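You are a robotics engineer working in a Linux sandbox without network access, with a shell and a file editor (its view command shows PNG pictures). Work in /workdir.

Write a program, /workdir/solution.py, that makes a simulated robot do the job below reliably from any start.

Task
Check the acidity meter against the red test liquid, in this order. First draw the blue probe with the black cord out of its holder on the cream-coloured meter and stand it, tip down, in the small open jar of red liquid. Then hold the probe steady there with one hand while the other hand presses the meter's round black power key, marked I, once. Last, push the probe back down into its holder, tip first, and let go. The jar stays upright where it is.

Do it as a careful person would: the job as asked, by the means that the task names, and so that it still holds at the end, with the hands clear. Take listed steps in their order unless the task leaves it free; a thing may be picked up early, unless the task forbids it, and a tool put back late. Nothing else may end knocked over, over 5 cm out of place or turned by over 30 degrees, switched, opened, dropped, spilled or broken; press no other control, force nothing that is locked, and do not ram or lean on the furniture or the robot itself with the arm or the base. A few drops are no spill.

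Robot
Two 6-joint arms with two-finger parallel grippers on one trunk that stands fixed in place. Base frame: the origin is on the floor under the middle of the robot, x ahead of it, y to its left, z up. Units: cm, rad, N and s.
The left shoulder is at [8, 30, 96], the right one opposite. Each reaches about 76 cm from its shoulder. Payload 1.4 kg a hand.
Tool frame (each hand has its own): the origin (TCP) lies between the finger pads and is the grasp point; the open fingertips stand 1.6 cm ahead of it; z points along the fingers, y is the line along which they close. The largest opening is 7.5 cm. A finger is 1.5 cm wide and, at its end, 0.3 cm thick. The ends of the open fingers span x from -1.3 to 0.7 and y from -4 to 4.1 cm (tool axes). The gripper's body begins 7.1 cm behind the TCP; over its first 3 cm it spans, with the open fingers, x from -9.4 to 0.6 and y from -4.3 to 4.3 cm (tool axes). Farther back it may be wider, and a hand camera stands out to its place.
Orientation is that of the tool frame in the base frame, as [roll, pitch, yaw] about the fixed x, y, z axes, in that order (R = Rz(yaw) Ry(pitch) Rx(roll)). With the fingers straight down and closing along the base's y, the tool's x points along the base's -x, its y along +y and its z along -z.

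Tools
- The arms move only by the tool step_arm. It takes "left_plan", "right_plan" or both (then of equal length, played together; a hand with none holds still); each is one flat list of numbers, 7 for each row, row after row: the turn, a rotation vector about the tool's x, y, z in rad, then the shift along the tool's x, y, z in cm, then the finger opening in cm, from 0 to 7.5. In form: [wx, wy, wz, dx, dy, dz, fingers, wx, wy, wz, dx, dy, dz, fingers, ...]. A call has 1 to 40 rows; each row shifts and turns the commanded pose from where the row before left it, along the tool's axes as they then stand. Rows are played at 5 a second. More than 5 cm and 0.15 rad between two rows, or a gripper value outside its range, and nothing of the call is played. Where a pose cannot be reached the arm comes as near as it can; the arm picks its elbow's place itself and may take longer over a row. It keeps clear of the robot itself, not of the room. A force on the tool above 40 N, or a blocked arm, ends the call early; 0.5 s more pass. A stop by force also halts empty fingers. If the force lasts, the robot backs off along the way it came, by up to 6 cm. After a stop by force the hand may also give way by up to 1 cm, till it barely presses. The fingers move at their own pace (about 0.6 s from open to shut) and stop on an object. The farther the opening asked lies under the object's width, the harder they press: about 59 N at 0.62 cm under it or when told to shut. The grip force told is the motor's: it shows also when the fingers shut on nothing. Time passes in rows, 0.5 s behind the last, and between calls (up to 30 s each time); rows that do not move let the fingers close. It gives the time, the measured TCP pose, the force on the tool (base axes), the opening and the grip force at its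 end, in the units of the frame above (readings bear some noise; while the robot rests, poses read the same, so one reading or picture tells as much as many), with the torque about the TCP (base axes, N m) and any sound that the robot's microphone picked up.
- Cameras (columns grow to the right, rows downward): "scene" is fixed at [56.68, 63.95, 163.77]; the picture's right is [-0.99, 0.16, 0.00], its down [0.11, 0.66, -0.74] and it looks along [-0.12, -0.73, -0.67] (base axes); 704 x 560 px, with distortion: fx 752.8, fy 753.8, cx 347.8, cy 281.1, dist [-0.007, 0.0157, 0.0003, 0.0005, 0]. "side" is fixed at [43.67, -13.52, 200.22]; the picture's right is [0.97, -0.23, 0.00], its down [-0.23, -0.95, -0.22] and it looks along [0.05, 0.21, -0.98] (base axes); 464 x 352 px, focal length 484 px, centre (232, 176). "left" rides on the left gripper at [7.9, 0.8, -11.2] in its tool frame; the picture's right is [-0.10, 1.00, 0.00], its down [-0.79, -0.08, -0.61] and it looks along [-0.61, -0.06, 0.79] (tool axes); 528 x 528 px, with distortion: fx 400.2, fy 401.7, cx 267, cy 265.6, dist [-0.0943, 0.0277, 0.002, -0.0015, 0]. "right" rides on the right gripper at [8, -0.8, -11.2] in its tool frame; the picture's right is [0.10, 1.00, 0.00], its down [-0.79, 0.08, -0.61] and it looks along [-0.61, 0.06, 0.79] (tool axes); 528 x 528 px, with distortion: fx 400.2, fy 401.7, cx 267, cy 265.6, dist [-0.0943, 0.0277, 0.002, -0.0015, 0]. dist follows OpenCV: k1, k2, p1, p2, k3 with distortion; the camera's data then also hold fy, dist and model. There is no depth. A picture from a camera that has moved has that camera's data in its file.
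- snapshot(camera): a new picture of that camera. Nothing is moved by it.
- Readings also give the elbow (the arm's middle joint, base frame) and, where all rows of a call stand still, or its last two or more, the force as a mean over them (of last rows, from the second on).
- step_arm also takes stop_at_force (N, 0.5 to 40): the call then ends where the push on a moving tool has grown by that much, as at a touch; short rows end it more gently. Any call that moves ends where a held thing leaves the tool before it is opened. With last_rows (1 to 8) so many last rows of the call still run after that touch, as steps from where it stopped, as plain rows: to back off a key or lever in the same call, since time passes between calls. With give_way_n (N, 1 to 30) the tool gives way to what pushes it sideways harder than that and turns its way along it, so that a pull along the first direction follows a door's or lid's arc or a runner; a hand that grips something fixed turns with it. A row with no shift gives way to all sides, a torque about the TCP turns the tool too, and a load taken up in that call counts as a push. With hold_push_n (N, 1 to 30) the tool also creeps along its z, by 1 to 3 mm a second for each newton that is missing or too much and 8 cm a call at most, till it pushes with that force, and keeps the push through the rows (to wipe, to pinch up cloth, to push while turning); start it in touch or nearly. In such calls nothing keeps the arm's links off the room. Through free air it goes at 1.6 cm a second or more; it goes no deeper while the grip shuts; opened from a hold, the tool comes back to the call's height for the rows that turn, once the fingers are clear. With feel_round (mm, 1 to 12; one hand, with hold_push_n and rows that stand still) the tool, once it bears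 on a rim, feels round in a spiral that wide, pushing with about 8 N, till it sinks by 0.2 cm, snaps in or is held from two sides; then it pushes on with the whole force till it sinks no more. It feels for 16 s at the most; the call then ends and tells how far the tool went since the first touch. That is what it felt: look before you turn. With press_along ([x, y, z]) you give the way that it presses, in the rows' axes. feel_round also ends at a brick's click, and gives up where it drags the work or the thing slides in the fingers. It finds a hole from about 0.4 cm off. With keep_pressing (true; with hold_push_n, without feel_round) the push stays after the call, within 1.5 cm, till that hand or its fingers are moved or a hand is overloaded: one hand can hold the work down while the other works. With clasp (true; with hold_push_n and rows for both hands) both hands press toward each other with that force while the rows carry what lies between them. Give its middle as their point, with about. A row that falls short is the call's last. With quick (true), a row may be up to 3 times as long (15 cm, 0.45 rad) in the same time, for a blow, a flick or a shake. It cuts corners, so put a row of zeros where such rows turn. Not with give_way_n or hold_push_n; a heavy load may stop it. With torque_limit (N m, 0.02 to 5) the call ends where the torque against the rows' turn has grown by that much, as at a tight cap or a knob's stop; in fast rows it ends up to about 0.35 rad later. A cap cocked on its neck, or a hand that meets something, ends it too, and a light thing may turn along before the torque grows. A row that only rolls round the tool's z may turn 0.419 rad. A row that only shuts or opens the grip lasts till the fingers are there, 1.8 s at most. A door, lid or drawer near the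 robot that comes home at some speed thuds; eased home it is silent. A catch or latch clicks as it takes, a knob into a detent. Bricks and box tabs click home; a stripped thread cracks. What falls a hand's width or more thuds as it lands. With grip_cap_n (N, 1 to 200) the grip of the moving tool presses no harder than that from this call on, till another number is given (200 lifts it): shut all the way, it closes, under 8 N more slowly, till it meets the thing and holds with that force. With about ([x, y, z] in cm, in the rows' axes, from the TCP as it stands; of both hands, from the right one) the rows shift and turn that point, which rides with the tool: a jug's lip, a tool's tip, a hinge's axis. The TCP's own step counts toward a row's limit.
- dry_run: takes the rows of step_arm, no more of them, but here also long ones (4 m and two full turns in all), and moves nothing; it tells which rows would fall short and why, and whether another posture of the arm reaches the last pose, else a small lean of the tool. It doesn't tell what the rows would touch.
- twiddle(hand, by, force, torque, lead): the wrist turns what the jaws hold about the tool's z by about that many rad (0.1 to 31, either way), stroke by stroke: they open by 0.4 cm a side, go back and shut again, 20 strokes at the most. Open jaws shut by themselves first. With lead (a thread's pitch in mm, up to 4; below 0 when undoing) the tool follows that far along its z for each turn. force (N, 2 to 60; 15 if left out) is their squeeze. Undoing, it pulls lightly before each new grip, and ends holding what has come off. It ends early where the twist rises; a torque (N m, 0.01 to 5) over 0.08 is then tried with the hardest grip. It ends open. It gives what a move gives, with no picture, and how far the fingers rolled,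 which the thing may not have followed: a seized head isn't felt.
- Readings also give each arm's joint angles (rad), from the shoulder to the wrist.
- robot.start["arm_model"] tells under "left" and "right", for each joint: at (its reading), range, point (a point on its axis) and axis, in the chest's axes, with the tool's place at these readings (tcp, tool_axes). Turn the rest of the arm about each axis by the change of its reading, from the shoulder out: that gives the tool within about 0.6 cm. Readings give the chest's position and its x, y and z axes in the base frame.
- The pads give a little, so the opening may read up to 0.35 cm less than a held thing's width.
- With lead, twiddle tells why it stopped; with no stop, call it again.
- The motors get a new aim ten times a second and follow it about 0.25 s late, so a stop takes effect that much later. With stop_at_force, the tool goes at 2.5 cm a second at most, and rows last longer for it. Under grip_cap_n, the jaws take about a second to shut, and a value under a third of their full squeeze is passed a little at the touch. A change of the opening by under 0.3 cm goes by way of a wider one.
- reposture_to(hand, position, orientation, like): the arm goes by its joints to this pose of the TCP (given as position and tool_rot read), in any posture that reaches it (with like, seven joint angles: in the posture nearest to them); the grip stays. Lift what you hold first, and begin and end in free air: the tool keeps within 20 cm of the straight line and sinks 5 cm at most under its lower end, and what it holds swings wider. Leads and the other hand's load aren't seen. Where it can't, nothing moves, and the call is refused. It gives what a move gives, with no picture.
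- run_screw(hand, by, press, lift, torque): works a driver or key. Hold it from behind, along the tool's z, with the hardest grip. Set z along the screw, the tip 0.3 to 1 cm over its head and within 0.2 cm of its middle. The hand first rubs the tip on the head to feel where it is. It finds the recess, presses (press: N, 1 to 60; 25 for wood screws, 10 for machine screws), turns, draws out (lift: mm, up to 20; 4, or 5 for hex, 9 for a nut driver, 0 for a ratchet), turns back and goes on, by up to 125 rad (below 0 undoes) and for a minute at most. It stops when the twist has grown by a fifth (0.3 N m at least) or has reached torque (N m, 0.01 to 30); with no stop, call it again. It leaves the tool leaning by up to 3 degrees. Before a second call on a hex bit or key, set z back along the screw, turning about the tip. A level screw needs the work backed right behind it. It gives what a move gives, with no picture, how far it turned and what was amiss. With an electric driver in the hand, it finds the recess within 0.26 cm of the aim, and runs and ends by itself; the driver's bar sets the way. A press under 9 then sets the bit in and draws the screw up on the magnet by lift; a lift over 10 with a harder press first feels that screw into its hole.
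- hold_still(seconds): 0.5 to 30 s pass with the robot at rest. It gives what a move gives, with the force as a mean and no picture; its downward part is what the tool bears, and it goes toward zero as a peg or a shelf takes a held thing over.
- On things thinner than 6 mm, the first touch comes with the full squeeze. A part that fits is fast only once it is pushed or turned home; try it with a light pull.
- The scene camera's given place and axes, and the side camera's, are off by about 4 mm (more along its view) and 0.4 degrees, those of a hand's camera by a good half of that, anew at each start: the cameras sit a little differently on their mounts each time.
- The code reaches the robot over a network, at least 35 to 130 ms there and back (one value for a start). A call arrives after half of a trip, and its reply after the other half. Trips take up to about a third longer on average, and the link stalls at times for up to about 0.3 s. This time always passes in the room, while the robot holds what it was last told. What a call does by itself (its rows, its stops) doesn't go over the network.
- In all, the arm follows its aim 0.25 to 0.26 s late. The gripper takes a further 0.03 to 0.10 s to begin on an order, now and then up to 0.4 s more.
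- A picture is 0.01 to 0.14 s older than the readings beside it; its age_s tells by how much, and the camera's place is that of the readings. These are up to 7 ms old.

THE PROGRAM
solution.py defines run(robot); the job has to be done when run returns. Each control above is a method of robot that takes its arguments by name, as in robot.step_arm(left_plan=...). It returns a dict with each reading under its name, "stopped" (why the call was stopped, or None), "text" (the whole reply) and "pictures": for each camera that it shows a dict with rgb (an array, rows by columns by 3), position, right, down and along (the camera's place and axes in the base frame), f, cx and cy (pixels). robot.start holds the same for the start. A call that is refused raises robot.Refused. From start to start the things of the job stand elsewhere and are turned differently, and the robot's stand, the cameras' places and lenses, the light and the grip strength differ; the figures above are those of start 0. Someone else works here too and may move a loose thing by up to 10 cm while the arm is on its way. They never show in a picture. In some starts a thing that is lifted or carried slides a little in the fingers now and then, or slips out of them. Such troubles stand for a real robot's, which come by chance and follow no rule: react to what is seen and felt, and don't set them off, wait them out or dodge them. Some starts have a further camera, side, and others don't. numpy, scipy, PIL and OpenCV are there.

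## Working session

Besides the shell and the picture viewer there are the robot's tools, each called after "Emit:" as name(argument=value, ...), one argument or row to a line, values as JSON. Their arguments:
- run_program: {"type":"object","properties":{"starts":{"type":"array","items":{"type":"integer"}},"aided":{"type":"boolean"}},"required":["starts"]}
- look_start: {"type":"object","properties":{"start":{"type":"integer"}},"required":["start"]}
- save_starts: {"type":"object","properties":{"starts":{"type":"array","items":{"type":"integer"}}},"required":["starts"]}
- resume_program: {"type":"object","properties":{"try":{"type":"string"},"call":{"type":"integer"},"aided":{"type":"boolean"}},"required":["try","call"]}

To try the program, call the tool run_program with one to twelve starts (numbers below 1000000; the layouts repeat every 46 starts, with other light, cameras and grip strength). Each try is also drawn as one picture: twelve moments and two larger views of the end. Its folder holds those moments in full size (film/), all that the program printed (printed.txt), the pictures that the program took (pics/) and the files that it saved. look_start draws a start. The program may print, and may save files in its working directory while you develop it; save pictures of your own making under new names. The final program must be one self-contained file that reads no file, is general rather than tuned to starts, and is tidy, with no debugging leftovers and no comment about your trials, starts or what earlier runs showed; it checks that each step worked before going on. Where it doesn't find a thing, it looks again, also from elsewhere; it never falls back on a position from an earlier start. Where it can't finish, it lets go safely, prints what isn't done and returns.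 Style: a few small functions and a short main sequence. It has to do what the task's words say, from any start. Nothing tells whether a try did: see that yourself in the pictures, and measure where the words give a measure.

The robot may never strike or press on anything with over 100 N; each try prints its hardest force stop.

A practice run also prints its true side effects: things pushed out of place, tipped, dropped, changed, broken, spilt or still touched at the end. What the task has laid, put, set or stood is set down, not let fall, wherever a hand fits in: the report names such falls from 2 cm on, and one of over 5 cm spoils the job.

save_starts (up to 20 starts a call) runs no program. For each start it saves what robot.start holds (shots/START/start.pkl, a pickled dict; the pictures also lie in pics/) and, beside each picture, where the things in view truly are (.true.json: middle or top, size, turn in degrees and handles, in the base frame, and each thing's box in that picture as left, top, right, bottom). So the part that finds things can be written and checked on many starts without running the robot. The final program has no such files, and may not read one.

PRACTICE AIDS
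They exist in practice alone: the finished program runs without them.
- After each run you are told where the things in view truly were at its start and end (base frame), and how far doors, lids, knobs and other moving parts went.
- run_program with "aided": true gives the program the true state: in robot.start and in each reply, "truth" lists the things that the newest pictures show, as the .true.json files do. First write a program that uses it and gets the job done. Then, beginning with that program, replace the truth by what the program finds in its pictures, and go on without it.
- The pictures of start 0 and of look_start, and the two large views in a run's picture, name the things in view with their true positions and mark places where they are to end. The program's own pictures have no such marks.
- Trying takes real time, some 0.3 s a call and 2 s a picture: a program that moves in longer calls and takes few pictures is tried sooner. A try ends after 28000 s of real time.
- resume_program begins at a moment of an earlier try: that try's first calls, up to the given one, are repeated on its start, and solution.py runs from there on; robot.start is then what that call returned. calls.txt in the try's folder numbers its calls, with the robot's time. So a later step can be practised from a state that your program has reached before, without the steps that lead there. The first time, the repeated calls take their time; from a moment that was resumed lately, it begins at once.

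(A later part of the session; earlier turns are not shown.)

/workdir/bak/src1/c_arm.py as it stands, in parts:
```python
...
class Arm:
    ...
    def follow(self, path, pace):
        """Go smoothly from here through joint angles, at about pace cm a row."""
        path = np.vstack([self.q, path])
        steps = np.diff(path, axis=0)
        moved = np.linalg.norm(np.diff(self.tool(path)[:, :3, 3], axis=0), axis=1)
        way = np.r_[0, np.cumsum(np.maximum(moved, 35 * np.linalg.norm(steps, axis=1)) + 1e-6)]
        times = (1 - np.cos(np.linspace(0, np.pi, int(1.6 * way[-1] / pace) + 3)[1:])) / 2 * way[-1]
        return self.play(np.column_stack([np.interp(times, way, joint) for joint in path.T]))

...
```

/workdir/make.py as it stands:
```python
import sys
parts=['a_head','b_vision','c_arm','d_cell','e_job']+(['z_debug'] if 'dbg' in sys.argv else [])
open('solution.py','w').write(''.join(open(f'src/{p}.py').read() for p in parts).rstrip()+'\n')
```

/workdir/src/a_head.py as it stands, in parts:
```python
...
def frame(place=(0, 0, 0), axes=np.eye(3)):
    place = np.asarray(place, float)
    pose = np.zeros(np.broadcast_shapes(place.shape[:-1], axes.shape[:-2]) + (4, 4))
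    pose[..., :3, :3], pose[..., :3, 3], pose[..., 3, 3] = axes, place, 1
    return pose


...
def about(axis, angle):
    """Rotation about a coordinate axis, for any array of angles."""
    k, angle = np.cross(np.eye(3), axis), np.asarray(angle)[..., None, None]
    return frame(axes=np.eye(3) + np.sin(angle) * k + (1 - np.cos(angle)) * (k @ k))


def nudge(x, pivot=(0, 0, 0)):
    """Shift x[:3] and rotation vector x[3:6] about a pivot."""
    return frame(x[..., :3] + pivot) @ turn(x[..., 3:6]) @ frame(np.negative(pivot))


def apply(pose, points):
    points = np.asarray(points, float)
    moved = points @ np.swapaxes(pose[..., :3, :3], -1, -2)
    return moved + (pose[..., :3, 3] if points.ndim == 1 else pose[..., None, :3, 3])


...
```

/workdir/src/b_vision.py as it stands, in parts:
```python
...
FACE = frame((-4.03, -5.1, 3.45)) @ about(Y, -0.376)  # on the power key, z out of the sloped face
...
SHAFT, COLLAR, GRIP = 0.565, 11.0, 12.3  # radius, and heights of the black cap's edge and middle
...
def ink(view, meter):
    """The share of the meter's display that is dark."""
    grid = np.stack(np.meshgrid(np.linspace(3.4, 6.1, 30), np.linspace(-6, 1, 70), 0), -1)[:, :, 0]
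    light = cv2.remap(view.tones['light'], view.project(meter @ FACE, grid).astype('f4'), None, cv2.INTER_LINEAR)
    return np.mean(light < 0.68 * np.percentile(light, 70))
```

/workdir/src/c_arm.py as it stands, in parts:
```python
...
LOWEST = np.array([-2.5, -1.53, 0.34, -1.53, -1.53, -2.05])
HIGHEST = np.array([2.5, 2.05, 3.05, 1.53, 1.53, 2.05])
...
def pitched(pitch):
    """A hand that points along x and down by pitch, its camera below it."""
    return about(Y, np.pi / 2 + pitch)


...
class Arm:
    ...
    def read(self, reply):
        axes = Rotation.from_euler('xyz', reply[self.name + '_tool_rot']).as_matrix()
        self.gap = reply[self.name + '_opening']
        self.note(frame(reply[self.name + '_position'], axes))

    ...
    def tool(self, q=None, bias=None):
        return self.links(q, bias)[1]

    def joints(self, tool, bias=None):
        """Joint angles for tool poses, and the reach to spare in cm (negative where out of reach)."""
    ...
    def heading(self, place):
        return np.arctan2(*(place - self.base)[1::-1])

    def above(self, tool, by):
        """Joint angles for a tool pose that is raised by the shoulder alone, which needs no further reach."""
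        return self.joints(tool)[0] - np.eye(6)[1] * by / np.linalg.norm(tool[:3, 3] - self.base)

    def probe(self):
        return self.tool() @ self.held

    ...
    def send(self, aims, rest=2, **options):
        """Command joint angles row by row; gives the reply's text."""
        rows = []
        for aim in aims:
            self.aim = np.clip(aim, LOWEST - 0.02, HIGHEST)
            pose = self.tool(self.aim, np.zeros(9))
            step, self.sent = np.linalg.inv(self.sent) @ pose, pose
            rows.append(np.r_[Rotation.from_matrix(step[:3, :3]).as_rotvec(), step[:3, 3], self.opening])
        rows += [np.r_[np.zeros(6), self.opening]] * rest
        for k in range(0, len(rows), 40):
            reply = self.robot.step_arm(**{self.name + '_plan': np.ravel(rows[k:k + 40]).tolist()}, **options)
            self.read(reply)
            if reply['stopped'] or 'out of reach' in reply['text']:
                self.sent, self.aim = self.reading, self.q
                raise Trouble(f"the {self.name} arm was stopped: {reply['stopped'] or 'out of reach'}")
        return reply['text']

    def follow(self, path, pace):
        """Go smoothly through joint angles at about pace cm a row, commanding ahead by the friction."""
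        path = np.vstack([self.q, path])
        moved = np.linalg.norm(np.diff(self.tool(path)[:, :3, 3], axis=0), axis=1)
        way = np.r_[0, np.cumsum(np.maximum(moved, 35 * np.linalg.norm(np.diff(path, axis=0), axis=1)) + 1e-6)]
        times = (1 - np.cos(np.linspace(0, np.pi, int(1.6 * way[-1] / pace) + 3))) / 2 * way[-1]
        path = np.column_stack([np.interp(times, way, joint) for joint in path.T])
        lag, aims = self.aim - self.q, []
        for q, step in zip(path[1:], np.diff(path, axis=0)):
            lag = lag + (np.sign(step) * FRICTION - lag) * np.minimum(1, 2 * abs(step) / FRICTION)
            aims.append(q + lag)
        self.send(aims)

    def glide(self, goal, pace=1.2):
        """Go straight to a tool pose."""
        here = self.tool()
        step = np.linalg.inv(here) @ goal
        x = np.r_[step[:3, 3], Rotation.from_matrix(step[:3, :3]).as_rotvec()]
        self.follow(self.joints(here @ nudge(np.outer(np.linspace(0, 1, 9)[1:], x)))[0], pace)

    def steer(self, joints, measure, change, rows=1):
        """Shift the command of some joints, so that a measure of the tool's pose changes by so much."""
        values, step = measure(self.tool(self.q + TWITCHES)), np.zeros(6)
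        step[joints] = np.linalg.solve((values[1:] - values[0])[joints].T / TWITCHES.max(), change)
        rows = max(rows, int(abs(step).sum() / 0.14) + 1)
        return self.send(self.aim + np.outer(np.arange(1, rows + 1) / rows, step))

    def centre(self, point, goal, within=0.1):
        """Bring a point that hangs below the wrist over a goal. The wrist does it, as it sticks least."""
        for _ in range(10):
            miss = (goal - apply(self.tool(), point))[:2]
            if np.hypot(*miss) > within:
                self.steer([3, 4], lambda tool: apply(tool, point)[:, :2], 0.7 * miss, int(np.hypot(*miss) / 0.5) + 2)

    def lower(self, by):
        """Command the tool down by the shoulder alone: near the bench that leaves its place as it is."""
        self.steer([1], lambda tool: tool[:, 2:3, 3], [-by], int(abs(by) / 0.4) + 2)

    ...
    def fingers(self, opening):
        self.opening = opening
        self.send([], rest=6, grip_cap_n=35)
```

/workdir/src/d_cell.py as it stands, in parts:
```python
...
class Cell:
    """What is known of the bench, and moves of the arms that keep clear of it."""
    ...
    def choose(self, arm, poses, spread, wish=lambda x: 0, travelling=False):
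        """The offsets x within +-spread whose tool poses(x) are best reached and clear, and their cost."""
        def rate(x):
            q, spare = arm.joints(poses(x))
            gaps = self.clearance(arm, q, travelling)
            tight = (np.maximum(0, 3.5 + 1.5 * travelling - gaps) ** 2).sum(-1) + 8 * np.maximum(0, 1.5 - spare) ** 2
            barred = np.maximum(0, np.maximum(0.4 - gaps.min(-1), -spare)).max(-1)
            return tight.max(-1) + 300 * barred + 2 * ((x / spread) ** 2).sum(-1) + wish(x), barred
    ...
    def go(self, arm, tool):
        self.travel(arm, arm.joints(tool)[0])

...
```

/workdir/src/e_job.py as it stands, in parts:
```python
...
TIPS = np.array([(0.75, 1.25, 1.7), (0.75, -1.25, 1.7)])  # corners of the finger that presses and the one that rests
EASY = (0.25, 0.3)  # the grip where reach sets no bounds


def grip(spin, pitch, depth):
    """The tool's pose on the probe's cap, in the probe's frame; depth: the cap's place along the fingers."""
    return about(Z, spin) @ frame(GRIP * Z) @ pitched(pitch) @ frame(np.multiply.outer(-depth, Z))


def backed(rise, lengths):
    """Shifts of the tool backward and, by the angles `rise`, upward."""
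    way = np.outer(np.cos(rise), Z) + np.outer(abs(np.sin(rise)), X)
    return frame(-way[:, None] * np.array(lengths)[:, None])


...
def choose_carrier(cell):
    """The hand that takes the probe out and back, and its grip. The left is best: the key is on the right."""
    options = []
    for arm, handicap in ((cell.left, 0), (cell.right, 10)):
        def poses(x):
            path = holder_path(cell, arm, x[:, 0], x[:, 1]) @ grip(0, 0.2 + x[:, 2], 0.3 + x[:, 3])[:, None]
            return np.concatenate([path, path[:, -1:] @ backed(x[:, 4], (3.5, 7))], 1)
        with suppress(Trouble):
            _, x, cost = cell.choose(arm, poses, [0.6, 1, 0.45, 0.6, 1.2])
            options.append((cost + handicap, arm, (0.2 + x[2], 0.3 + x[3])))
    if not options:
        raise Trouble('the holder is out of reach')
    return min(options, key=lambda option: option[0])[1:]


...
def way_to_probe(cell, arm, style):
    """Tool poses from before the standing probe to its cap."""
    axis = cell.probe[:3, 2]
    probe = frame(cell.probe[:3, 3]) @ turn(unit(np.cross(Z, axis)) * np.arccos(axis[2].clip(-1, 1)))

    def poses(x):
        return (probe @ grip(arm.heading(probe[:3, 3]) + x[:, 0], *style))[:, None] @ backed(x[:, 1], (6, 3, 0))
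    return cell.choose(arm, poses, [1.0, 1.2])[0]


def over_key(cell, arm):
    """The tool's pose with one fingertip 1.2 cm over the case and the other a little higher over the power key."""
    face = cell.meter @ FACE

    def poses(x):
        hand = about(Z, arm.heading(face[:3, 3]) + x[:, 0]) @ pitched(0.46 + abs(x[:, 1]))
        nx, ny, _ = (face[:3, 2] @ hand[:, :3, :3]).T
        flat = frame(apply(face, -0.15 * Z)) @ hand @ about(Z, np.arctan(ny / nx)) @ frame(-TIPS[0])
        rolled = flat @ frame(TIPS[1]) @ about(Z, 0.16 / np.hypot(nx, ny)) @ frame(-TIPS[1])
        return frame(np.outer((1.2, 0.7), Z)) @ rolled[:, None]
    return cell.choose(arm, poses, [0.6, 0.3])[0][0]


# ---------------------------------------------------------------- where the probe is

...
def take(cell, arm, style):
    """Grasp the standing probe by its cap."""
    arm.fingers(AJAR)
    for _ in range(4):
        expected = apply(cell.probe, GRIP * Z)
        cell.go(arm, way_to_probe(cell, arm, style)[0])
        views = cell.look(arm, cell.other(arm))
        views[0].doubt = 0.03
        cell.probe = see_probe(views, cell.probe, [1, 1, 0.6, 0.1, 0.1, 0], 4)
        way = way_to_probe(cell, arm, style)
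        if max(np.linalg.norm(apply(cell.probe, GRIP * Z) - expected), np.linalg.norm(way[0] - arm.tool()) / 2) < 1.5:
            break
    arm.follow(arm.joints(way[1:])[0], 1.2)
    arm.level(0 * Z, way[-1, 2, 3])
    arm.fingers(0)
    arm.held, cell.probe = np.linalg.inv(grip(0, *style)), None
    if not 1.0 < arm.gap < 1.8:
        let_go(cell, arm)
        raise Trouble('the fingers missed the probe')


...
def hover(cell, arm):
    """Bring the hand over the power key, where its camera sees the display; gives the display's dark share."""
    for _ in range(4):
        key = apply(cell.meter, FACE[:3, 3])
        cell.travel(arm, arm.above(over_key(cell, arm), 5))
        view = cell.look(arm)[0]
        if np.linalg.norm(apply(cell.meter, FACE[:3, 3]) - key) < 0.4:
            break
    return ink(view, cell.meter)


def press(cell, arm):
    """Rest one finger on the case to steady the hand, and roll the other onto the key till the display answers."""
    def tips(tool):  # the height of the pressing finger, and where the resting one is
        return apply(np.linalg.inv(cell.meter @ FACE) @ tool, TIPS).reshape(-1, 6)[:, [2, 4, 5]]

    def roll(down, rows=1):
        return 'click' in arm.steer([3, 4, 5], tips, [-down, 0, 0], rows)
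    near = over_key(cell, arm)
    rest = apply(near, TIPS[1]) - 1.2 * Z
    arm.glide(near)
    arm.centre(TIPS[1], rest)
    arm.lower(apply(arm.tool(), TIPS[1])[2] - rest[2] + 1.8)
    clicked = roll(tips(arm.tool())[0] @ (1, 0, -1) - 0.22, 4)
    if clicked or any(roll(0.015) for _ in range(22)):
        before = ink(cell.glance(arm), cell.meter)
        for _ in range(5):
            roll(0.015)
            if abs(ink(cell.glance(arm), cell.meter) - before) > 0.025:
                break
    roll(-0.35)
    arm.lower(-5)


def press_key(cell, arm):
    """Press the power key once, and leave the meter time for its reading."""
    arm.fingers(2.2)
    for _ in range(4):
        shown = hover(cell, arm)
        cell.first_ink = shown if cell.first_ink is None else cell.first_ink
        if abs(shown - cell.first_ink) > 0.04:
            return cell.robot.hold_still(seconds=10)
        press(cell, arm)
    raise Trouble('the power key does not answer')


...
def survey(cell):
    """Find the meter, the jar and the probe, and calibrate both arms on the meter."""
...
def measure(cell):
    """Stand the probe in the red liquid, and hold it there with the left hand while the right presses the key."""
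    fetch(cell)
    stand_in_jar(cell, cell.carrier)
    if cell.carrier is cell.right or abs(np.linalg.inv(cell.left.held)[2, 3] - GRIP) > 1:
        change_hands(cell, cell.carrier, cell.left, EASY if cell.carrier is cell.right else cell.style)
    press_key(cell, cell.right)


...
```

```bash
cd /workdir; for s in 14 28 4 5; do echo == $s; grep -E "choose [lr]|take|hover|press|settle|stand_in|let_go|change" mock/$s.txt | awk '/choose/ && /cost/ {n=split($0,a,"cost "); split(a[2],b," "); if (b[1]+0<8) next} {print}' | cut -c10-120 | sed 's/  */ /g' | tr '\n' ';' | cut -c1-1500; echo; done
```

```text
== 14
 take left; stand_in_jar left; settle_in_jar left; press_key right; hover right; choose r [-0.22 0.15] cost 84.5 gap 0.4 spare 5.3; press right; choose r [-0.22 0.15] cost 84.6 gap 0.4 spare 5.3; hover right; choose r [-0.21 0.14] cost 84.5 gap 0.4 spare 5.5; stand_in_holder left; let_go left;

== 28
 take left; stand_in_jar left; settle_in_jar left; press_key right; hover right; choose r [-0.55 -0.14] cost 51.6 gap 0.4 spare 0.8; press right; choose r [-0.54 0.14] cost 51.6 gap 0.4 spare 0.8; hover right; choose r [-0.55 0.14] cost 51.6 gap 0.4 spare 0.8; stand_in_holder left; let_go left;

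== 4
 take right; stand_in_jar right; settle_in_jar right; change_hands right left; let_go right; take left; choose l [-0.04 -0.02] cost 55.3 gap 2.1 spare -0.1; choose l [-0.04 0. ] cost 55.3 gap 2.1 spare -0.1; settle_in_jar left; press_key right; hover right; choose r [-0.24 0.06] cost 24.3 gap 0.7 spare 4.7; press right; choose r [-0.24 0.06] cost 24.3 gap 0.7 spare 4.7; hover right; choose r [-0.24 0.06] cost 24.3 gap 0.7 spare 4.7; change_hands left right; let_go left; take right; settle_in_jar right; stand_in_holder right; let_go right;

== 5
 choose r [ 0.01 -0.96 -0.27 0.6 0.17] cost 8.7 gap 2.0 spare 1.0; take right; choose r [-0.02 -0.01] cost 15.8 gap 2.3 spare 0.1; choose r [-0.02 -0.02] cost 15.8 gap 2.4 spare 0.1; stand_in_jar right; settle_in_jar right; change_hands right left; let_go right; take left; settle_in_jar left; press_key right; hover right; choose r [-0.2 0. ] cost 55.4 gap 0.7 spare -0.0; press right; choose r [-0.2 -0. ] cost 55.0 gap 0.7 spare -0.0; hover right; choose r [-0.19 -0. ] cost 55.7 gap 0.6 spare -0.0; change_hands left right; let_go left; take right; settle_in_jar right; stand_in_holder right; let_go right;
```

```bash
cd /workdir; python - <<'E'
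p='src/e_job.py'; s=open(p).read()
s=s.replace("EASY = (0.25, 0.3)  # the grip where reach sets no bounds\n","ANY_GRIP = (0.15, 0.3, 0.3)  # a grip's style: its pitch, its depth, and by how much the pitch may differ\n")
s=s.replace("(0.2 + x[2], 0.3 + x[3])))","(0.2 + x[2], 0.3 + x[3], 0)))")
s=s.replace('''    """Tool poses from before the standing probe to its cap."""
    axis = cell.probe[:3, 2]
''','''    """Tool poses from before the standing probe to its cap, and the probe's pose in the hand there."""
    axis, (pitch, depth, freedom) = cell.probe[:3, 2], style
''')
s=s.replace('''        return (probe @ grip(arm.heading(probe[:3, 3]) + x[:, 0], *style))[:, None] @ backed(x[:, 1], (6, 3, 0))
    return cell.choose(arm, poses, [1.0, 1.2])[0]
''','''        on = probe @ grip(arm.heading(probe[:3, 3]) + x[:, 0], pitch + x[:, 1], depth)
        return on[:, None] @ backed(x[:, 2], (6, 3, 0))
    way, x, _ = cell.choose(arm, poses, [1.0, freedom, 1.2])
    return way, np.linalg.inv(grip(0, pitch + x[1], depth))
''')
s=s.replace('''        expected = apply(cell.probe, GRIP * Z)
        cell.go(arm, way_to_probe(cell, arm, style)[0])
''','''        start = way_to_probe(cell, arm, style)[0][0]
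        cell.go(arm, start)
''')
s=s.replace('''        way = way_to_probe(cell, arm, style)
        if max(np.linalg.norm(apply(cell.probe, GRIP * Z) - expected), np.linalg.norm(way[0] - arm.tool()) / 2) < 1.5:
''','''        way, held = way_to_probe(cell, arm, style)
        if np.linalg.norm(way[0, :3, 3] - start[:3, 3]) < 2:
''')
s=s.replace("arm.held, cell.probe = np.linalg.inv(grip(0, *style)), None","arm.held, cell.probe = held, None")
s=s.replace("EASY if cell.carrier","ANY_GRIP if cell.carrier")
open(p,'w').write(s)
E
cat > exp_key7_tail.py <<'E'

def run(robot):
    cell = Cell(robot); survey(cell); arm = cell.right
    arm.fingers(2.2); out = []; last = hover(cell, arm); _g = cell.glance; D = []
    def glance(a):
        v = _g(a); D.append(round(100 * _S['truth']['meter power key']['now'])); return v
    cell.glance = glance
    for n in range(10):
        D.clear(); press(cell, arm); d = list(D); now = hover(cell, arm)
        out.append(('ok' if abs(now - last) > .04 else 'XX') + ','.join(map(str, d))); last = now
    print(' '.join(out))
E
cat src/a_head.py src/b_vision.py src/c_arm.py src/d_cell.py src/e_job.py exp_key7_tail.py src/z_debug.py > solution.py
export OMP_NUM_THREADS=1 OPENBLAS_NUM_THREADS=1; python mock.py 4 9
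```

```text
4 [73.5 -7.4] [60.6 -1.9] swap t 310 pics 88 cpu 11 gap 0.7 cost 24.3 [' choose the left arm has no room there']
9 [73.5 -7.4] [57.5  2.2] swap t 307 pics 88 cpu 12 gap 0.6 cost 24.3 []
```

Emit:
run_program(
  starts=[1,5,10,41],
  aided=true,
)

```text
start 1: the program ran to its end; ended at 396 s after 279 calls; force stops 0; side effects: none; picture: runs/025_start1/film.png
truly, at the start (base frame, cm): meter probe middle [68.5, 7.6, 98.5], turned -90.0 degrees; red buffer jar middle [48.7, 22.3, 93.7], turned -170.0 degrees; meter power key middle [64.5, 2.5, 93.4], slid to -0.0 (shut 0.0, open 0.2); probe holder top [68.5, 7.6, 90.9], turned -90.0 degrees; tube clamp lever middle [37.4, -48.5, 101.0], turned to -0.0 degrees (shut 0.0, open 70.0); pump inlet tube middle [36.5, -47.2, 93.3]; tube connector middle [34.7, -47.9, 90.7], turned -52.0 degrees; red screw cap middle [42.0, 29.0, 90.7], turned -90.0 degrees; pump track shoe middle [38.4, -54.5, 99.5], slid to -0.0 (shut 0.0, open 0.6); pump direction switch middle [41.3, -49.5, 103.9], turned to 0.0 degrees (shut -25.0, open 25.0); pump rotor middle [38.7, -54.4, 96.2], turned to 0.0 degrees (shut 0.0, open 360.0); feed tube middle [32.4, -62.0, 94.7]; pump speed knob middle [43.8, -56.6, 104.1], turned to 135.0 degrees (shut 0.0, open 270.0); peristaltic pump middle [46.4, -52.0, 98.2], turned -73.0 degrees; yellow screw cap middle [47.0, 50.0, 97.1], turned -90.0 degrees; yellow buffer jar middle [47.0, 50.0, 93.7], turned -90.0 degrees
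truly, at the end (base frame, cm): meter probe middle [68.7, 8.2, 98.5], turned -89.0 degrees; red buffer jar middle [48.7, 22.3, 93.7], turned -170.0 degrees; meter power key middle [64.7, 3.2, 93.4], slid to -0.0 (shut 0.0, open 0.2); probe holder top [68.7, 8.2, 90.9], turned -90.0 degrees; calibration key middle [64.7, -1.8, 93.4], slid to -0.0 (shut 0.0, open 0.2); acidity meter middle [68.7, 2.6, 94.0], turned -90.0 degrees; supply power switch middle [59.8, -13.8, 93.5], turned to -12.0 degrees (shut -12.0, open 12.0); current supply middle [68.6, -19.0, 95.8], turned -90.0 degrees; green banana plug middle [62.7, -20.2, 102.5], turned -90.0 degrees; current supply cord middle [80.9, -8.6, 91.0]; dial middle [80.0, 15.5, 94.8], turned to 0.0 degrees (shut 0.0, open 355.0); kitchen timer middle [80.0, 15.5, 91.7], turned -90.0 degrees; current supply plug middle [88.2, -6.0, 97.5], turned -90.0 degrees; yellow banana plug middle [64.5, -24.0, 102.5], turned -90.0 degrees; probe cord middle [86.5, 8.8, 93.7]; counter zero key middle [60.0, -24.2, 98.3], slid to -0.0 (shut 0.0, open 0.2)
truly, parts that move: meter power key slides from 0 (shut) to 2 (open) mm: -0 at the start, -0 to 1.3 on the way, -0 at the end; tube clamp lever turns from 0 (shut) to 70 (open) degrees: -0 at the start, -0 to -0 on the way, -0 at the end; pump track shoe slides from 0 (shut) to 6 (open) mm: -0 at the start, -0 to -0 on the way, -0 at the end; pump direction switch turns from -25 (shut) to 25 (open) degrees: 0 at the start, 0 to 0 on the way, 0 at the end; pump rotor turns from 0 (shut) to 360 (open) degrees: 0 at the start, 0 to 0 on the way, 0 at the end; pump speed knob turns from 0 (shut) to 270 (open) degrees: 135 at the start, 135 to 135 on the way, 135 at the end; calibration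 key slides from 0 (shut) to 2 (open) mm: -0 at the start, -0 to -0 on the way, -0 at the end; supply power switch turns from -12 (shut) to 12 (open) degrees: -12 at the start, -12 to -12 on the way, -12 at the end
XX6,7,9,11,12,13 ok6,8 ok5,6 ok5,6 ok5,7 ok5,6 ok5,7 XX7,8,9,10,12,13 ok5,7 ok5,6

start 5: the program ran to its end; ended at 52 s after 25 calls; force stops 0; side effects: none; picture: runs/025_start5/film.png
truly, at the start (base frame, cm): meter probe middle [78.5, -2.4, 98.5], turned -90.0 degrees; red buffer jar middle [45.4, -2.0, 93.7], turned 90.0 degrees; meter power key middle [74.5, -7.5, 93.4], slid to -0.0 (shut 0.0, open 0.2); probe holder top [78.5, -2.4, 90.9], turned -90.0 degrees; red screw cap middle [52.0, 19.0, 90.7], turned -90.0 degrees; yellow buffer jar middle [57.0, 40.0, 93.7], turned -90.0 degrees; yellow screw cap middle [57.0, 40.0, 97.1], turned -90.0 degrees; sample jar middle [55.0, 50.0, 93.7], turned -90.0 degrees; white screw cap middle [55.0, 50.0, 97.1], turned -90.0 degrees; tube clamp lever middle [47.4, -58.5, 101.0], turned to -0.0 degrees (shut 0.0, open 70.0); current knob middle [69.1, -33.0, 93.6], turned to 0.0 degrees (shut 0.0, open 270.0); thumb nut middle [69.5, 30.0, 93.3], turned -90.0 degrees; output key middle [70.0, -27.4, 93.6], slid to -0.0 (shut 0.0, open 0.2); thumb nut middle [69.5, 22.0, 93.3], turned -90.0 degrees; supply power switch middle [69.8, -23.8, 93.5], turned to -12.0 degrees (shut -12.0, open 12.0); counter zero key middle [70.0, -34.2, 98.3], slid to -0.0 (shut 0.0, open 0.2)
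truly, at the end (base frame, cm): meter probe middle [78.5, -2.4, 98.5], turned -90.0 degrees; red buffer jar middle [45.4, -2.0, 93.7], turned 90.0 degrees; meter power key middle [74.5, -7.5, 93.4], slid to -0.0 (shut 0.0, open 0.2); probe holder top [78.5, -2.4, 90.9], turned -90.0 degrees; tube clamp lever middle [47.4, -58.5, 101.0], turned to -0.0 degrees (shut 0.0, open 70.0); pump direction switch middle [51.3, -59.5, 103.9], turned to 0.0 degrees (shut -25.0, open 25.0); pump inlet tube middle [46.5, -57.2, 93.3]; tube connector middle [44.7, -57.9, 90.7], turned -52.0 degrees; white screw cap middle [55.0, 50.0, 97.1], turned -90.0 degrees; yellow screw cap middle [57.0, 40.0, 97.1], turned -90.0 degrees; pump track shoe middle [48.4, -64.5, 99.5], slid to -0.0 (shut 0.0, open 0.6); green crocodile clip middle [53.8, -65.4, 118.7], turned -90.0 degrees; sample jar middle [55.0, 50.0, 93.7], turned -90.0 degrees; pump rotor middle [48.7, -64.4, 96.2], turned to 0.0 degrees (shut 0.0, open 360.0); yellow buffer jar middle [57.0, 40.0, 93.7], turned -90.0 degrees; flow cell middle [50.1, -69.7, 114.3], turned -90.0 degrees
truly, parts that move: meter power key slides from 0 (shut) to 2 (open) mm: -0 at the start, -0 to -0 on the way, -0 at the end; tube clamp lever turns from 0 (shut) to 70 (open) degrees: -0 at the start, -0 to -0 on the way, -0 at the end; current knob turns from 0 (shut) to 270 (open) degrees: 0 at the start, 0 to 0 on the way, 0 at the end; output key slides from 0 (shut) to 2 (open) mm: -0 at the start, -0 to -0 on the way, -0 at the end; supply power switch turns from -12 (shut) to 12 (open) degrees: -12 at the start, -12 to -12 on the way, -12 at the end; counter zero key slides from 0 (shut) to 2 (open) mm: -0 at the start, -0 to -0 on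 the way, -0 at the end; pump speed knob turns from 0 (shut) to 270 (open) degrees: 135 at the start, 135 to 135 on the way, 135 at the end; calibration key slides from 0 (shut) to 2 (open) mm: -0 at the start, -0 to -0 on the way, -0 at the end
EXC Trouble('the right arm has no room there')

start 10: the program ran to its end; ended at 115 s after 70 calls; force stops 0; side effects: none; picture: runs/025_start10/film.png
truly, at the start (base frame, cm): meter probe middle [68.5, -7.4, 98.5], turned -90.0 degrees; red buffer jar middle [49.8, -0.2, 93.7], turned -122.0 degrees; meter power key middle [64.5, -12.5, 93.4], slid to -0.0 (shut 0.0, open 0.2); probe holder top [68.5, -7.4, 90.9], turned -90.0 degrees; yellow screw cap middle [47.0, 35.0, 97.1], turned -90.0 degrees; yellow buffer jar middle [47.0, 35.0, 93.7], turned -90.0 degrees; white screw cap middle [45.0, 45.0, 97.1], turned -90.0 degrees; sample jar middle [45.0, 45.0, 93.7], turned -90.0 degrees; pump inlet tube middle [36.5, -62.2, 93.3]; red screw cap middle [42.0, 14.0, 90.7], turned -90.0 degrees; tube connector middle [34.7, -62.9, 90.7], turned -52.0 degrees; thumb nut middle [59.5, 25.0, 93.3], turned -90.0 degrees; green test lead middle [53.6, -51.7, 109.5]; peristaltic pump middle [46.4, -67.0, 98.2], turned -73.0 degrees; pump speed knob middle [43.8, -71.6, 104.1], turned to 135.0 degrees (shut 0.0, open 270.0); thumb nut middle [59.5, 17.0, 93.3], turned -90.0 degrees
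truly, at the end (base frame, cm): meter probe middle [68.5, -7.3, 98.5], turned -89.0 degrees; red buffer jar middle [49.8, -0.2, 93.7], turned -122.0 degrees; meter power key middle [64.6, -12.4, 93.4], slid to -0.0 (shut 0.0, open 0.2); probe holder top [68.5, -7.3, 90.9], turned -90.0 degrees; calibration key middle [64.6, -17.4, 93.4], slid to -0.0 (shut 0.0, open 0.2); acidity meter middle [68.5, -12.9, 94.0], turned -90.0 degrees; supply power switch middle [59.8, -28.8, 93.5], turned to -12.0 degrees (shut -12.0, open 12.0); output key middle [60.0, -32.4, 93.6], slid to -0.0 (shut 0.0, open 0.2); current supply cord middle [80.9, -23.6, 91.0]; current supply middle [68.6, -34.0, 95.8], turned -90.0 degrees; dial middle [80.0, 0.5, 94.8], turned to 0.0 degrees (shut 0.0, open 355.0); kitchen timer middle [80.0, 0.5, 91.7], turned -90.0 degrees; green banana plug middle [62.7, -35.2, 102.5], turned -90.0 degrees; parts tray middle [72.0, 7.5, 91.1], turned -86.0 degrees; probe cord middle [86.4, -6.3, 93.7]; current supply plug middle [88.2, -21.0, 97.5], turned -90.0 degrees
truly, parts that move: meter power key slides from 0 (shut) to 2 (open) mm: -0 at the start, -0 to 0.7 on the way, -0 at the end; pump speed knob turns from 0 (shut) to 270 (open) degrees: 135 at the start, 135 to 135 on the way, 135 at the end; tube clamp lever turns from 0 (shut) to 70 (open) degrees: -0 at the start, -0 to -0 on the way, -0 at the end; calibration key slides from 0 (shut) to 2 (open) mm: -0 at the start, -0 to -0 on the way, -0 at the end; dial turns from 0 (shut) to 355 (open) degrees: 0 at the start, 0 to 0 on the way, 0 at the end; supply power switch turns from -12 (shut) to 12 (open) degrees: -12 at the start, -12 to -12 on the way, -12 at the end; output key slides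 from 0 (shut) to 2 (open) mm: -0 at the start, -0 to -0 on the way, -0 at the end; counter zero key slides from 0 (shut) to 2 (open) mm: -0 at the start, -0 to -0 on the way, -0 at the end
EXC Refused('row 12 steps farther than a row can; nothing moved')

start 41: the program ran to its end; ended at 402 s after 282 calls; force stops 0; side effects: none; picture: runs/025_start41/film.png
truly, at the start (base frame, cm): meter probe middle [68.5, -22.4, 98.5], turned -90.0 degrees; red buffer jar middle [50.0, -10.7, 93.7], turned -83.0 degrees; meter power key middle [64.5, -27.5, 93.4], slid to -0.0 (shut 0.0, open 0.2); probe holder top [68.5, -22.4, 90.9], turned -90.0 degrees; white screw cap middle [45.0, 30.0, 97.1], turned -90.0 degrees; sample jar middle [45.0, 30.0, 93.7], turned -90.0 degrees; yellow screw cap middle [47.0, 20.0, 97.1], turned -90.0 degrees; yellow buffer jar middle [47.0, 20.0, 93.7], turned -90.0 degrees; bench scale tare button middle [61.1, 27.6, 91.9], slid to -0.0 (shut 0.0, open 0.2); heat knob middle [57.6, 46.0, 93.2], turned to 0.0 degrees (shut 0.0, open 270.0); red screw cap middle [42.0, -1.0, 90.7], turned -90.0 degrees; thumb nut middle [59.5, 10.0, 93.3], turned -90.0 degrees; green test lead middle [53.6, -66.7, 109.5]; current knob middle [59.1, -53.0, 93.6], turned to 0.0 degrees (shut 0.0, open 270.0); supply power switch middle [59.8, -43.8, 93.5], turned to -12.0 degrees (shut -12.0, open 12.0); salt-crusted titanium electrode middle [62.7, 18.8, 90.0], turned -98.0 degrees
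truly, at the end (base frame, cm): meter probe middle [68.4, -22.0, 98.5], turned -86.0 degrees; red buffer jar middle [50.0, -10.7, 93.7], turned -83.0 degrees; meter power key middle [64.6, -27.3, 93.4], slid to -0.0 (shut 0.0, open 0.2); probe holder top [68.4, -22.0, 90.9], turned -88.0 degrees; calibration key middle [64.8, -32.3, 93.4], slid to -0.0 (shut 0.0, open 0.2); acidity meter middle [68.6, -27.6, 94.0], turned -88.0 degrees; supply power switch middle [59.8, -43.8, 93.5], turned to -12.0 degrees (shut -12.0, open 12.0); output key middle [60.0, -47.4, 93.6], slid to -0.0 (shut 0.0, open 0.2); current supply middle [68.6, -49.0, 95.8], turned -90.0 degrees; green banana plug middle [62.7, -50.2, 102.5], turned -90.0 degrees; current supply cord middle [80.9, -38.6, 91.0]; dial middle [80.0, -14.5, 94.8], turned to 0.0 degrees (shut 0.0, open 355.0); kitchen timer middle [80.0, -14.5, 91.7], turned -90.0 degrees; current supply plug middle [88.2, -36.0, 97.5], turned -90.0 degrees; current knob middle [59.1, -53.0, 93.6], turned to 0.0 degrees (shut 0.0, open 270.0); probe cord middle [86.4, -21.1, 93.7]
truly, parts that move: meter power key slides from 0 (shut) to 2 (open) mm: -0 at the start, -0 to 1.3 on the way, -0 at the end; bench scale tare button slides from 0 (shut) to 2 (open) mm: -0 at the start, -0 to -0 on the way, -0 at the end; heat knob turns from 0 (shut) to 270 (open) degrees: 0 at the start, 0 to 0 on the way, 0 at the end; current knob turns from 0 (shut) to 270 (open) degrees: 0 at the start, 0 to 0 on the way, 0 at the end; supply power switch turns from -12 (shut) to 12 (open) degrees: -12 at the start, -12 to -12 on the way, -12 at the end; calibration key slides from 0 (shut) to 2 (open) mm: -0 at the start, -0 to -0 on the way, -0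 at the end; counter zero key slides from 0 (shut) to 2 (open) mm: -0 at the start, -0 to -0 on the way, -0 at the end; output key slides from 0 (shut) to 2 (open) mm: -0 at the start, -0 to -0 on the way, -0 at the end
ok5,8 ok6,8,10,11 ok6,7 XX6,8,9,11,12 XX6,8,9,11,12,13 ok5,7 ok6,7 XX6,8,9,11,12,13 ok6,7 ok6,7
```

```bash
cd /workdir; for s in 1 41; do grep -E "ink|click|press" runs/025_start$s/log.txt | sed 's/  */ /g' | awk '/press/{printf "\n"; next} /click/{printf "CLICK "; next} {printf "%s/%s ", $4,$6}'; echo; done; tail -12 runs/025_start10/log.txt | head -3 | cut -c1-150; grep -E "choose|calib r" runs/025_start5/log.txt | tail -4 | cut -c1-170
```

```text
0.0/0 
CLICK 0.205/6 0.196/7 0.192/9 0.189/11 0.197/12 0.191/13 0.0/0 
CLICK 0.139/6 0.192/8 0.137/0 
CLICK 0.204/5 0.135/6 0.0/0 
CLICK 0.143/5 0.221/6 0.137/0 
CLICK 0.202/5 0.142/7 0.0/0 
CLICK 0.14/5 0.203/6 0.137/0 
CLICK 0.202/5 0.137/7 0.0/0 
CLICK 0.203/7 0.204/8 0.2/9 0.204/10 0.205/12 0.207/13 0.0/0 
CLICK 0.149/5 0.206/7 0.138/0 
CLICK 0.209/5 0.143/6 0.0/0 
0.0/0 
CLICK 0.202/5 0.291/8 0.136/0 
CLICK 0.195/6 0.183/8 0.171/10 0.166/11 0.0/0 
CLICK 0.177/6 0.266/7 0.135/0 
CLICK 0.181/6 0.177/8 0.17/9 0.165/11 0.153/12 0.137/0 
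CLICK 0.151/6 0.15/8 0.142/9 0.145/11 0.142/12 0.139/13 0.137/0 
CLICK 0.245/5 0.149/7 0.0/0 
CLICK 0.166/6 0.262/7 0.138/0 
CLICK 0.157/6 0.148/8 0.148/9 0.148/11 0.149/12 0.14/13 0.14/0 
CLICK 0.261/6 0.168/7 0.0/0 
CLICK 0.165/6 0.255/7 0.141/0 
  File "solution.py", line 386, in send
    reply = self.robot.step_arm(**{self.name + '_plan': np.ravel(rows[k:k + 40]).tolist()}, **options)
  File "solution.py", line 1022, in f
 23    43    calib right [0.99] before [ 0.07 -0.12 -0.2 ] [ 0.4 -0.4 -0.4 -0.5  0.1 -0.6] [ 0.07  0.38 -0.01]
 25    52    TROUBLE choose the right arm has no room there
    return cell.choose(arm, poses, [0.6, 0.3])[0][0]
  File "solution.py", line 498, in choose
```

```bash
cd /workdir; python - <<'E'
p='src/e_job.py'; s=open(p).read()
i=s.index('def over_key('); j=s.index('# ---------------------------------------------------------------- where the probe is')
s=s[:i]+'''def on_key(cell, arm):
    """The tool's pose with one fingertip on the case and the other raised a little over the power key."""
    face = cell.meter @ FACE

    def poses(x):
        hand = about(Z, arm.heading(face[:3, 3]) + x[:, 0]) @ pitched(0.46 + abs(x[:, 1]))
        nx, ny, _ = (face[:3, 2] @ hand[:, :3, :3]).T
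        spot = frame(apply(face, np.outer(x[:, 2], X) - 0.15 * Z))
        flat = spot @ hand @ about(Z, np.arctan(ny / nx)) @ frame(-TIPS[0])
        rolled = flat @ frame(TIPS[1]) @ about(Z, 0.16 / np.hypot(nx, ny)) @ frame(-TIPS[1])
        return frame(0.7 * Z) @ rolled[:, None]
    return frame(-0.7 * Z) @ cell.choose(arm, poses, [0.6, 0.3, 0.25], lambda x: 300 * x[:, 2] ** 2)[0][0]


'''+s[j:]
s=s.replace("arm.above(over_key(cell, arm), 5)","arm.above(on_key(cell, arm), 6)")
i=s.index('    near = over_key(cell, arm)'); j=s.index('def press_key(')
s=s[:i]+'''    pose = on_key(cell, arm)
    rest = apply(pose, TIPS[1])
    arm.follow([arm.above(pose, 1.2)], 1.2)
    arm.centre(TIPS[1], rest)
    arm.lower(apply(arm.tool(), TIPS[1])[2] - rest[2] + 1.8)
    since_click = int(roll(tips(arm.tool())[0] @ (1, 0, -1) - 0.22, 4))
    shown = ink(cell.glance(arm), cell.meter)
    for _ in range(25):
        since_click += roll(0.015) or since_click > 0
        before, shown = shown, ink(cell.glance(arm), cell.meter)
        if since_click > 2 or since_click and abs(shown - before) > 0.03:
            break
    roll(-0.35)
    arm.lower(-5)


'''+s[j:]
open(p,'w').write(s)
p='src/d_cell.py'; s=open(p).read()
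s=s.replace("np.maximum(0.4 - gaps.min(-1), -spare)).max(-1)","np.maximum(0.4 - gaps.min(-1), -0.4 * spare)).max(-1)")
open(p,'w').write(s)
p='src/c_arm.py'; s=open(p).read()
s=s.replace('''        moved = np.linalg.norm(np.diff(self.tool(path)[:, :3, 3], axis=0), axis=1)
        way = np.r_[0, np.cumsum(np.maximum(moved, 35 * np.linalg.norm(np.diff(path, axis=0), axis=1)) + 1e-6)]
''','''        steps = np.diff(path, axis=0)
        moved = np.linalg.norm(np.diff(self.tool(path)[:, :3, 3], axis=0), axis=1)
        turned = np.maximum(np.linalg.norm(steps, axis=1), abs(steps[:, 1:4].sum(1)) + 0.5 * abs(steps[:, 0]))
        way = np.r_[0, np.cumsum(np.maximum(moved, 35 * turned) + 1e-6)]
''')
s=s.replace('''        for aim in aims:
            self.aim = np.clip(aim, LOWEST - 0.02, HIGHEST)
            pose = self.tool(self.aim, np.zeros(9))
            step, self.sent = np.linalg.inv(self.sent) @ pose, pose
            rows.append(np.r_[Rotation.from_matrix(step[:3, :3]).as_rotvec(), step[:3, 3], self.opening])
''','''        for aim in aims:
            self.aim = np.clip(aim, LOWEST - 0.02, HIGHEST)
            pose = self.tool(self.aim, np.zeros(9))
            while True:
                step = offset(self.sent, pose)
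                parts = int(max(np.linalg.norm(step[:3]) / 4.9, np.linalg.norm(step[3:]) / 0.147)) + 1
                self.sent = self.sent @ nudge(step / parts)
                rows.append(np.r_[step[3:] / parts, step[:3] / parts, self.opening])
                if parts == 1:
                    break
''')
s=s.replace('''        step = np.linalg.inv(here) @ goal
        x = np.r_[step[:3, 3], Rotation.from_matrix(step[:3, :3]).as_rotvec()]
        self.follow(self.joints(here @ nudge(np.outer(np.linspace(0, 1, 9)[1:], x)))[0], pace)
''','''        self.follow(self.joints(here @ nudge(np.outer(np.linspace(0, 1, 9)[1:], offset(here, goal))))[0], pace)
''')
open(p,'w').write(s)
p='src/a_head.py'; s=open(p).read()
s=s.replace('''def apply(pose''','''def offset(pose, goal):
    """The nudge that takes a pose to a goal."""
    step = np.linalg.inv(pose) @ goal
    return np.r_[step[:3, 3], Rotation.from_matrix(step[:3, :3]).as_rotvec()]


def apply(pose''')
open(p,'w').write(s)
E
python - <<'E'
p='/workdir/src/c_arm.py'; s=open(p).read()
# keep send simple: split over-long rows evenly in joint space
i=s.index('        for aim in aims:\n            self.aim = np.clip'); j=s.index('        rows += [np.r_')
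s=s[:i]+'''        for aim in np.clip(np.reshape(aims, (-1, 6)), LOWEST - 0.02, HIGHEST):
            whole = offset(self.sent, self.tool(aim, np.zeros(9)))
            parts = int(max(np.linalg.norm(whole[:3]) / 4.8, np.linalg.norm(whole[3:]) / 0.14)) + 1
            for self.aim in np.linspace(self.aim, aim, parts + 1)[1:]:
                pose = self.tool(self.aim, np.zeros(9))
                step, self.sent = offset(self.sent, pose), pose
                rows.append(np.r_[step[3:], step[:3], self.opening])
'''+s[j:]
s=s.replace('''        steps = np.diff(path, axis=0)
        moved = np.linalg.norm(np.diff(self.tool(path)[:, :3, 3], axis=0), axis=1)
        turned = np.maximum(np.linalg.norm(steps, axis=1), abs(steps[:, 1:4].sum(1)) + 0.5 * abs(steps[:, 0]))
        way = np.r_[0, np.cumsum(np.maximum(moved, 35 * turned) + 1e-6)]
''','''        moved = np.linalg.norm(np.diff(self.tool(path)[:, :3, 3], axis=0), axis=1)
        way = np.r_[0, np.cumsum(np.maximum(moved, 35 * np.linalg.norm(np.diff(path, axis=0), axis=1)) + 1e-6)]
''')
s=s.replace("        rows = max(rows, int(abs(step).sum() / 0.14) + 1)\n","")
s=s.replace('''            for self.aim in np.linspace(self.aim, aim, parts + 1)[1:]:
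                pose = self.tool(self.aim, np.zeros(9))
                step, self.sent = offset(self.sent, pose), pose
                rows.append(np.r_[step[3:], step[:3], self.opening])
''','''            for pose in self.tool(np.linspace(self.aim, aim, parts + 1)[1:], np.zeros(9)):
                step, self.sent = offset(self.sent, pose), pose
                rows.append(np.r_[step[3:], step[:3], self.opening])
            self.aim = aim
''')
open(p,'w').write(s)
E
export OMP_NUM_THREADS=1 OPENBLAS_NUM_THREADS=1; python mock.py 5 14; grep -A1 " press right" mock/5.txt mock/14.txt | grep choose; python make.py dbg
```

```text
5 [78.5 -2.4] [45.4 -2. ] swap t 340 pics 114 cpu 8 gap 0.4 cost 89.4 []
14 [68.5 -2.4] [53.9 -5.7]      t 224 pics 90 cpu 14 gap 0.4 cost 79.5 []
mock/5.txt- 93   169          choose r [-0.23  0.   -0.03] cost 40.8 gap 0.8 spare 0.1
mock/14.txt- 67   107          choose r [-0.18  0.14 -0.11] cost 79.5 gap 0.4 spare 5.7
```

```bash
cd /workdir; grep -E "choose [lr]|take|hover|press|settle|stand_in|let_go|change" mock/5.txt | awk '/choose/ && /cost/ {n=split($0,a,"cost "); split(a[2],b," "); if (b[1]+0<8) next} {print}' | cut -c10-120 | sed 's/  */ /g' | tr '\n' ';' | cut -c1-900
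```

```text
 choose l [ 0.01 -1. -0.4 0.6 0.51] cost 89.4 gap 0.4 spare -0.4; choose r [-0. 1. -0.27 0.58 0.1 ] cost 8.7 gap 1.6 spare 1.1; take right; choose r [-0.02 0. -0.02] cost 15.7 gap 2.3 spare 0.2; choose r [-0.02 -0. -0.02] cost 15.7 gap 2.3 spare 0.2; stand_in_jar right; settle_in_jar right; change_hands right left; let_go right; take left; settle_in_jar left; press_key right; hover right; choose r [-0.25 -0. -0.06] cost 41.2 gap 0.8 spare 0.1; press right; choose r [-0.23 0. -0.03] cost 40.8 gap 0.8 spare 0.1; hover right; choose r [-0.26 0. -0.05] cost 41.1 gap 0.7 spare 0.1; change_hands left right; let_go left; take right; settle_in_jar right; stand_in_holder right; let_go right;
```

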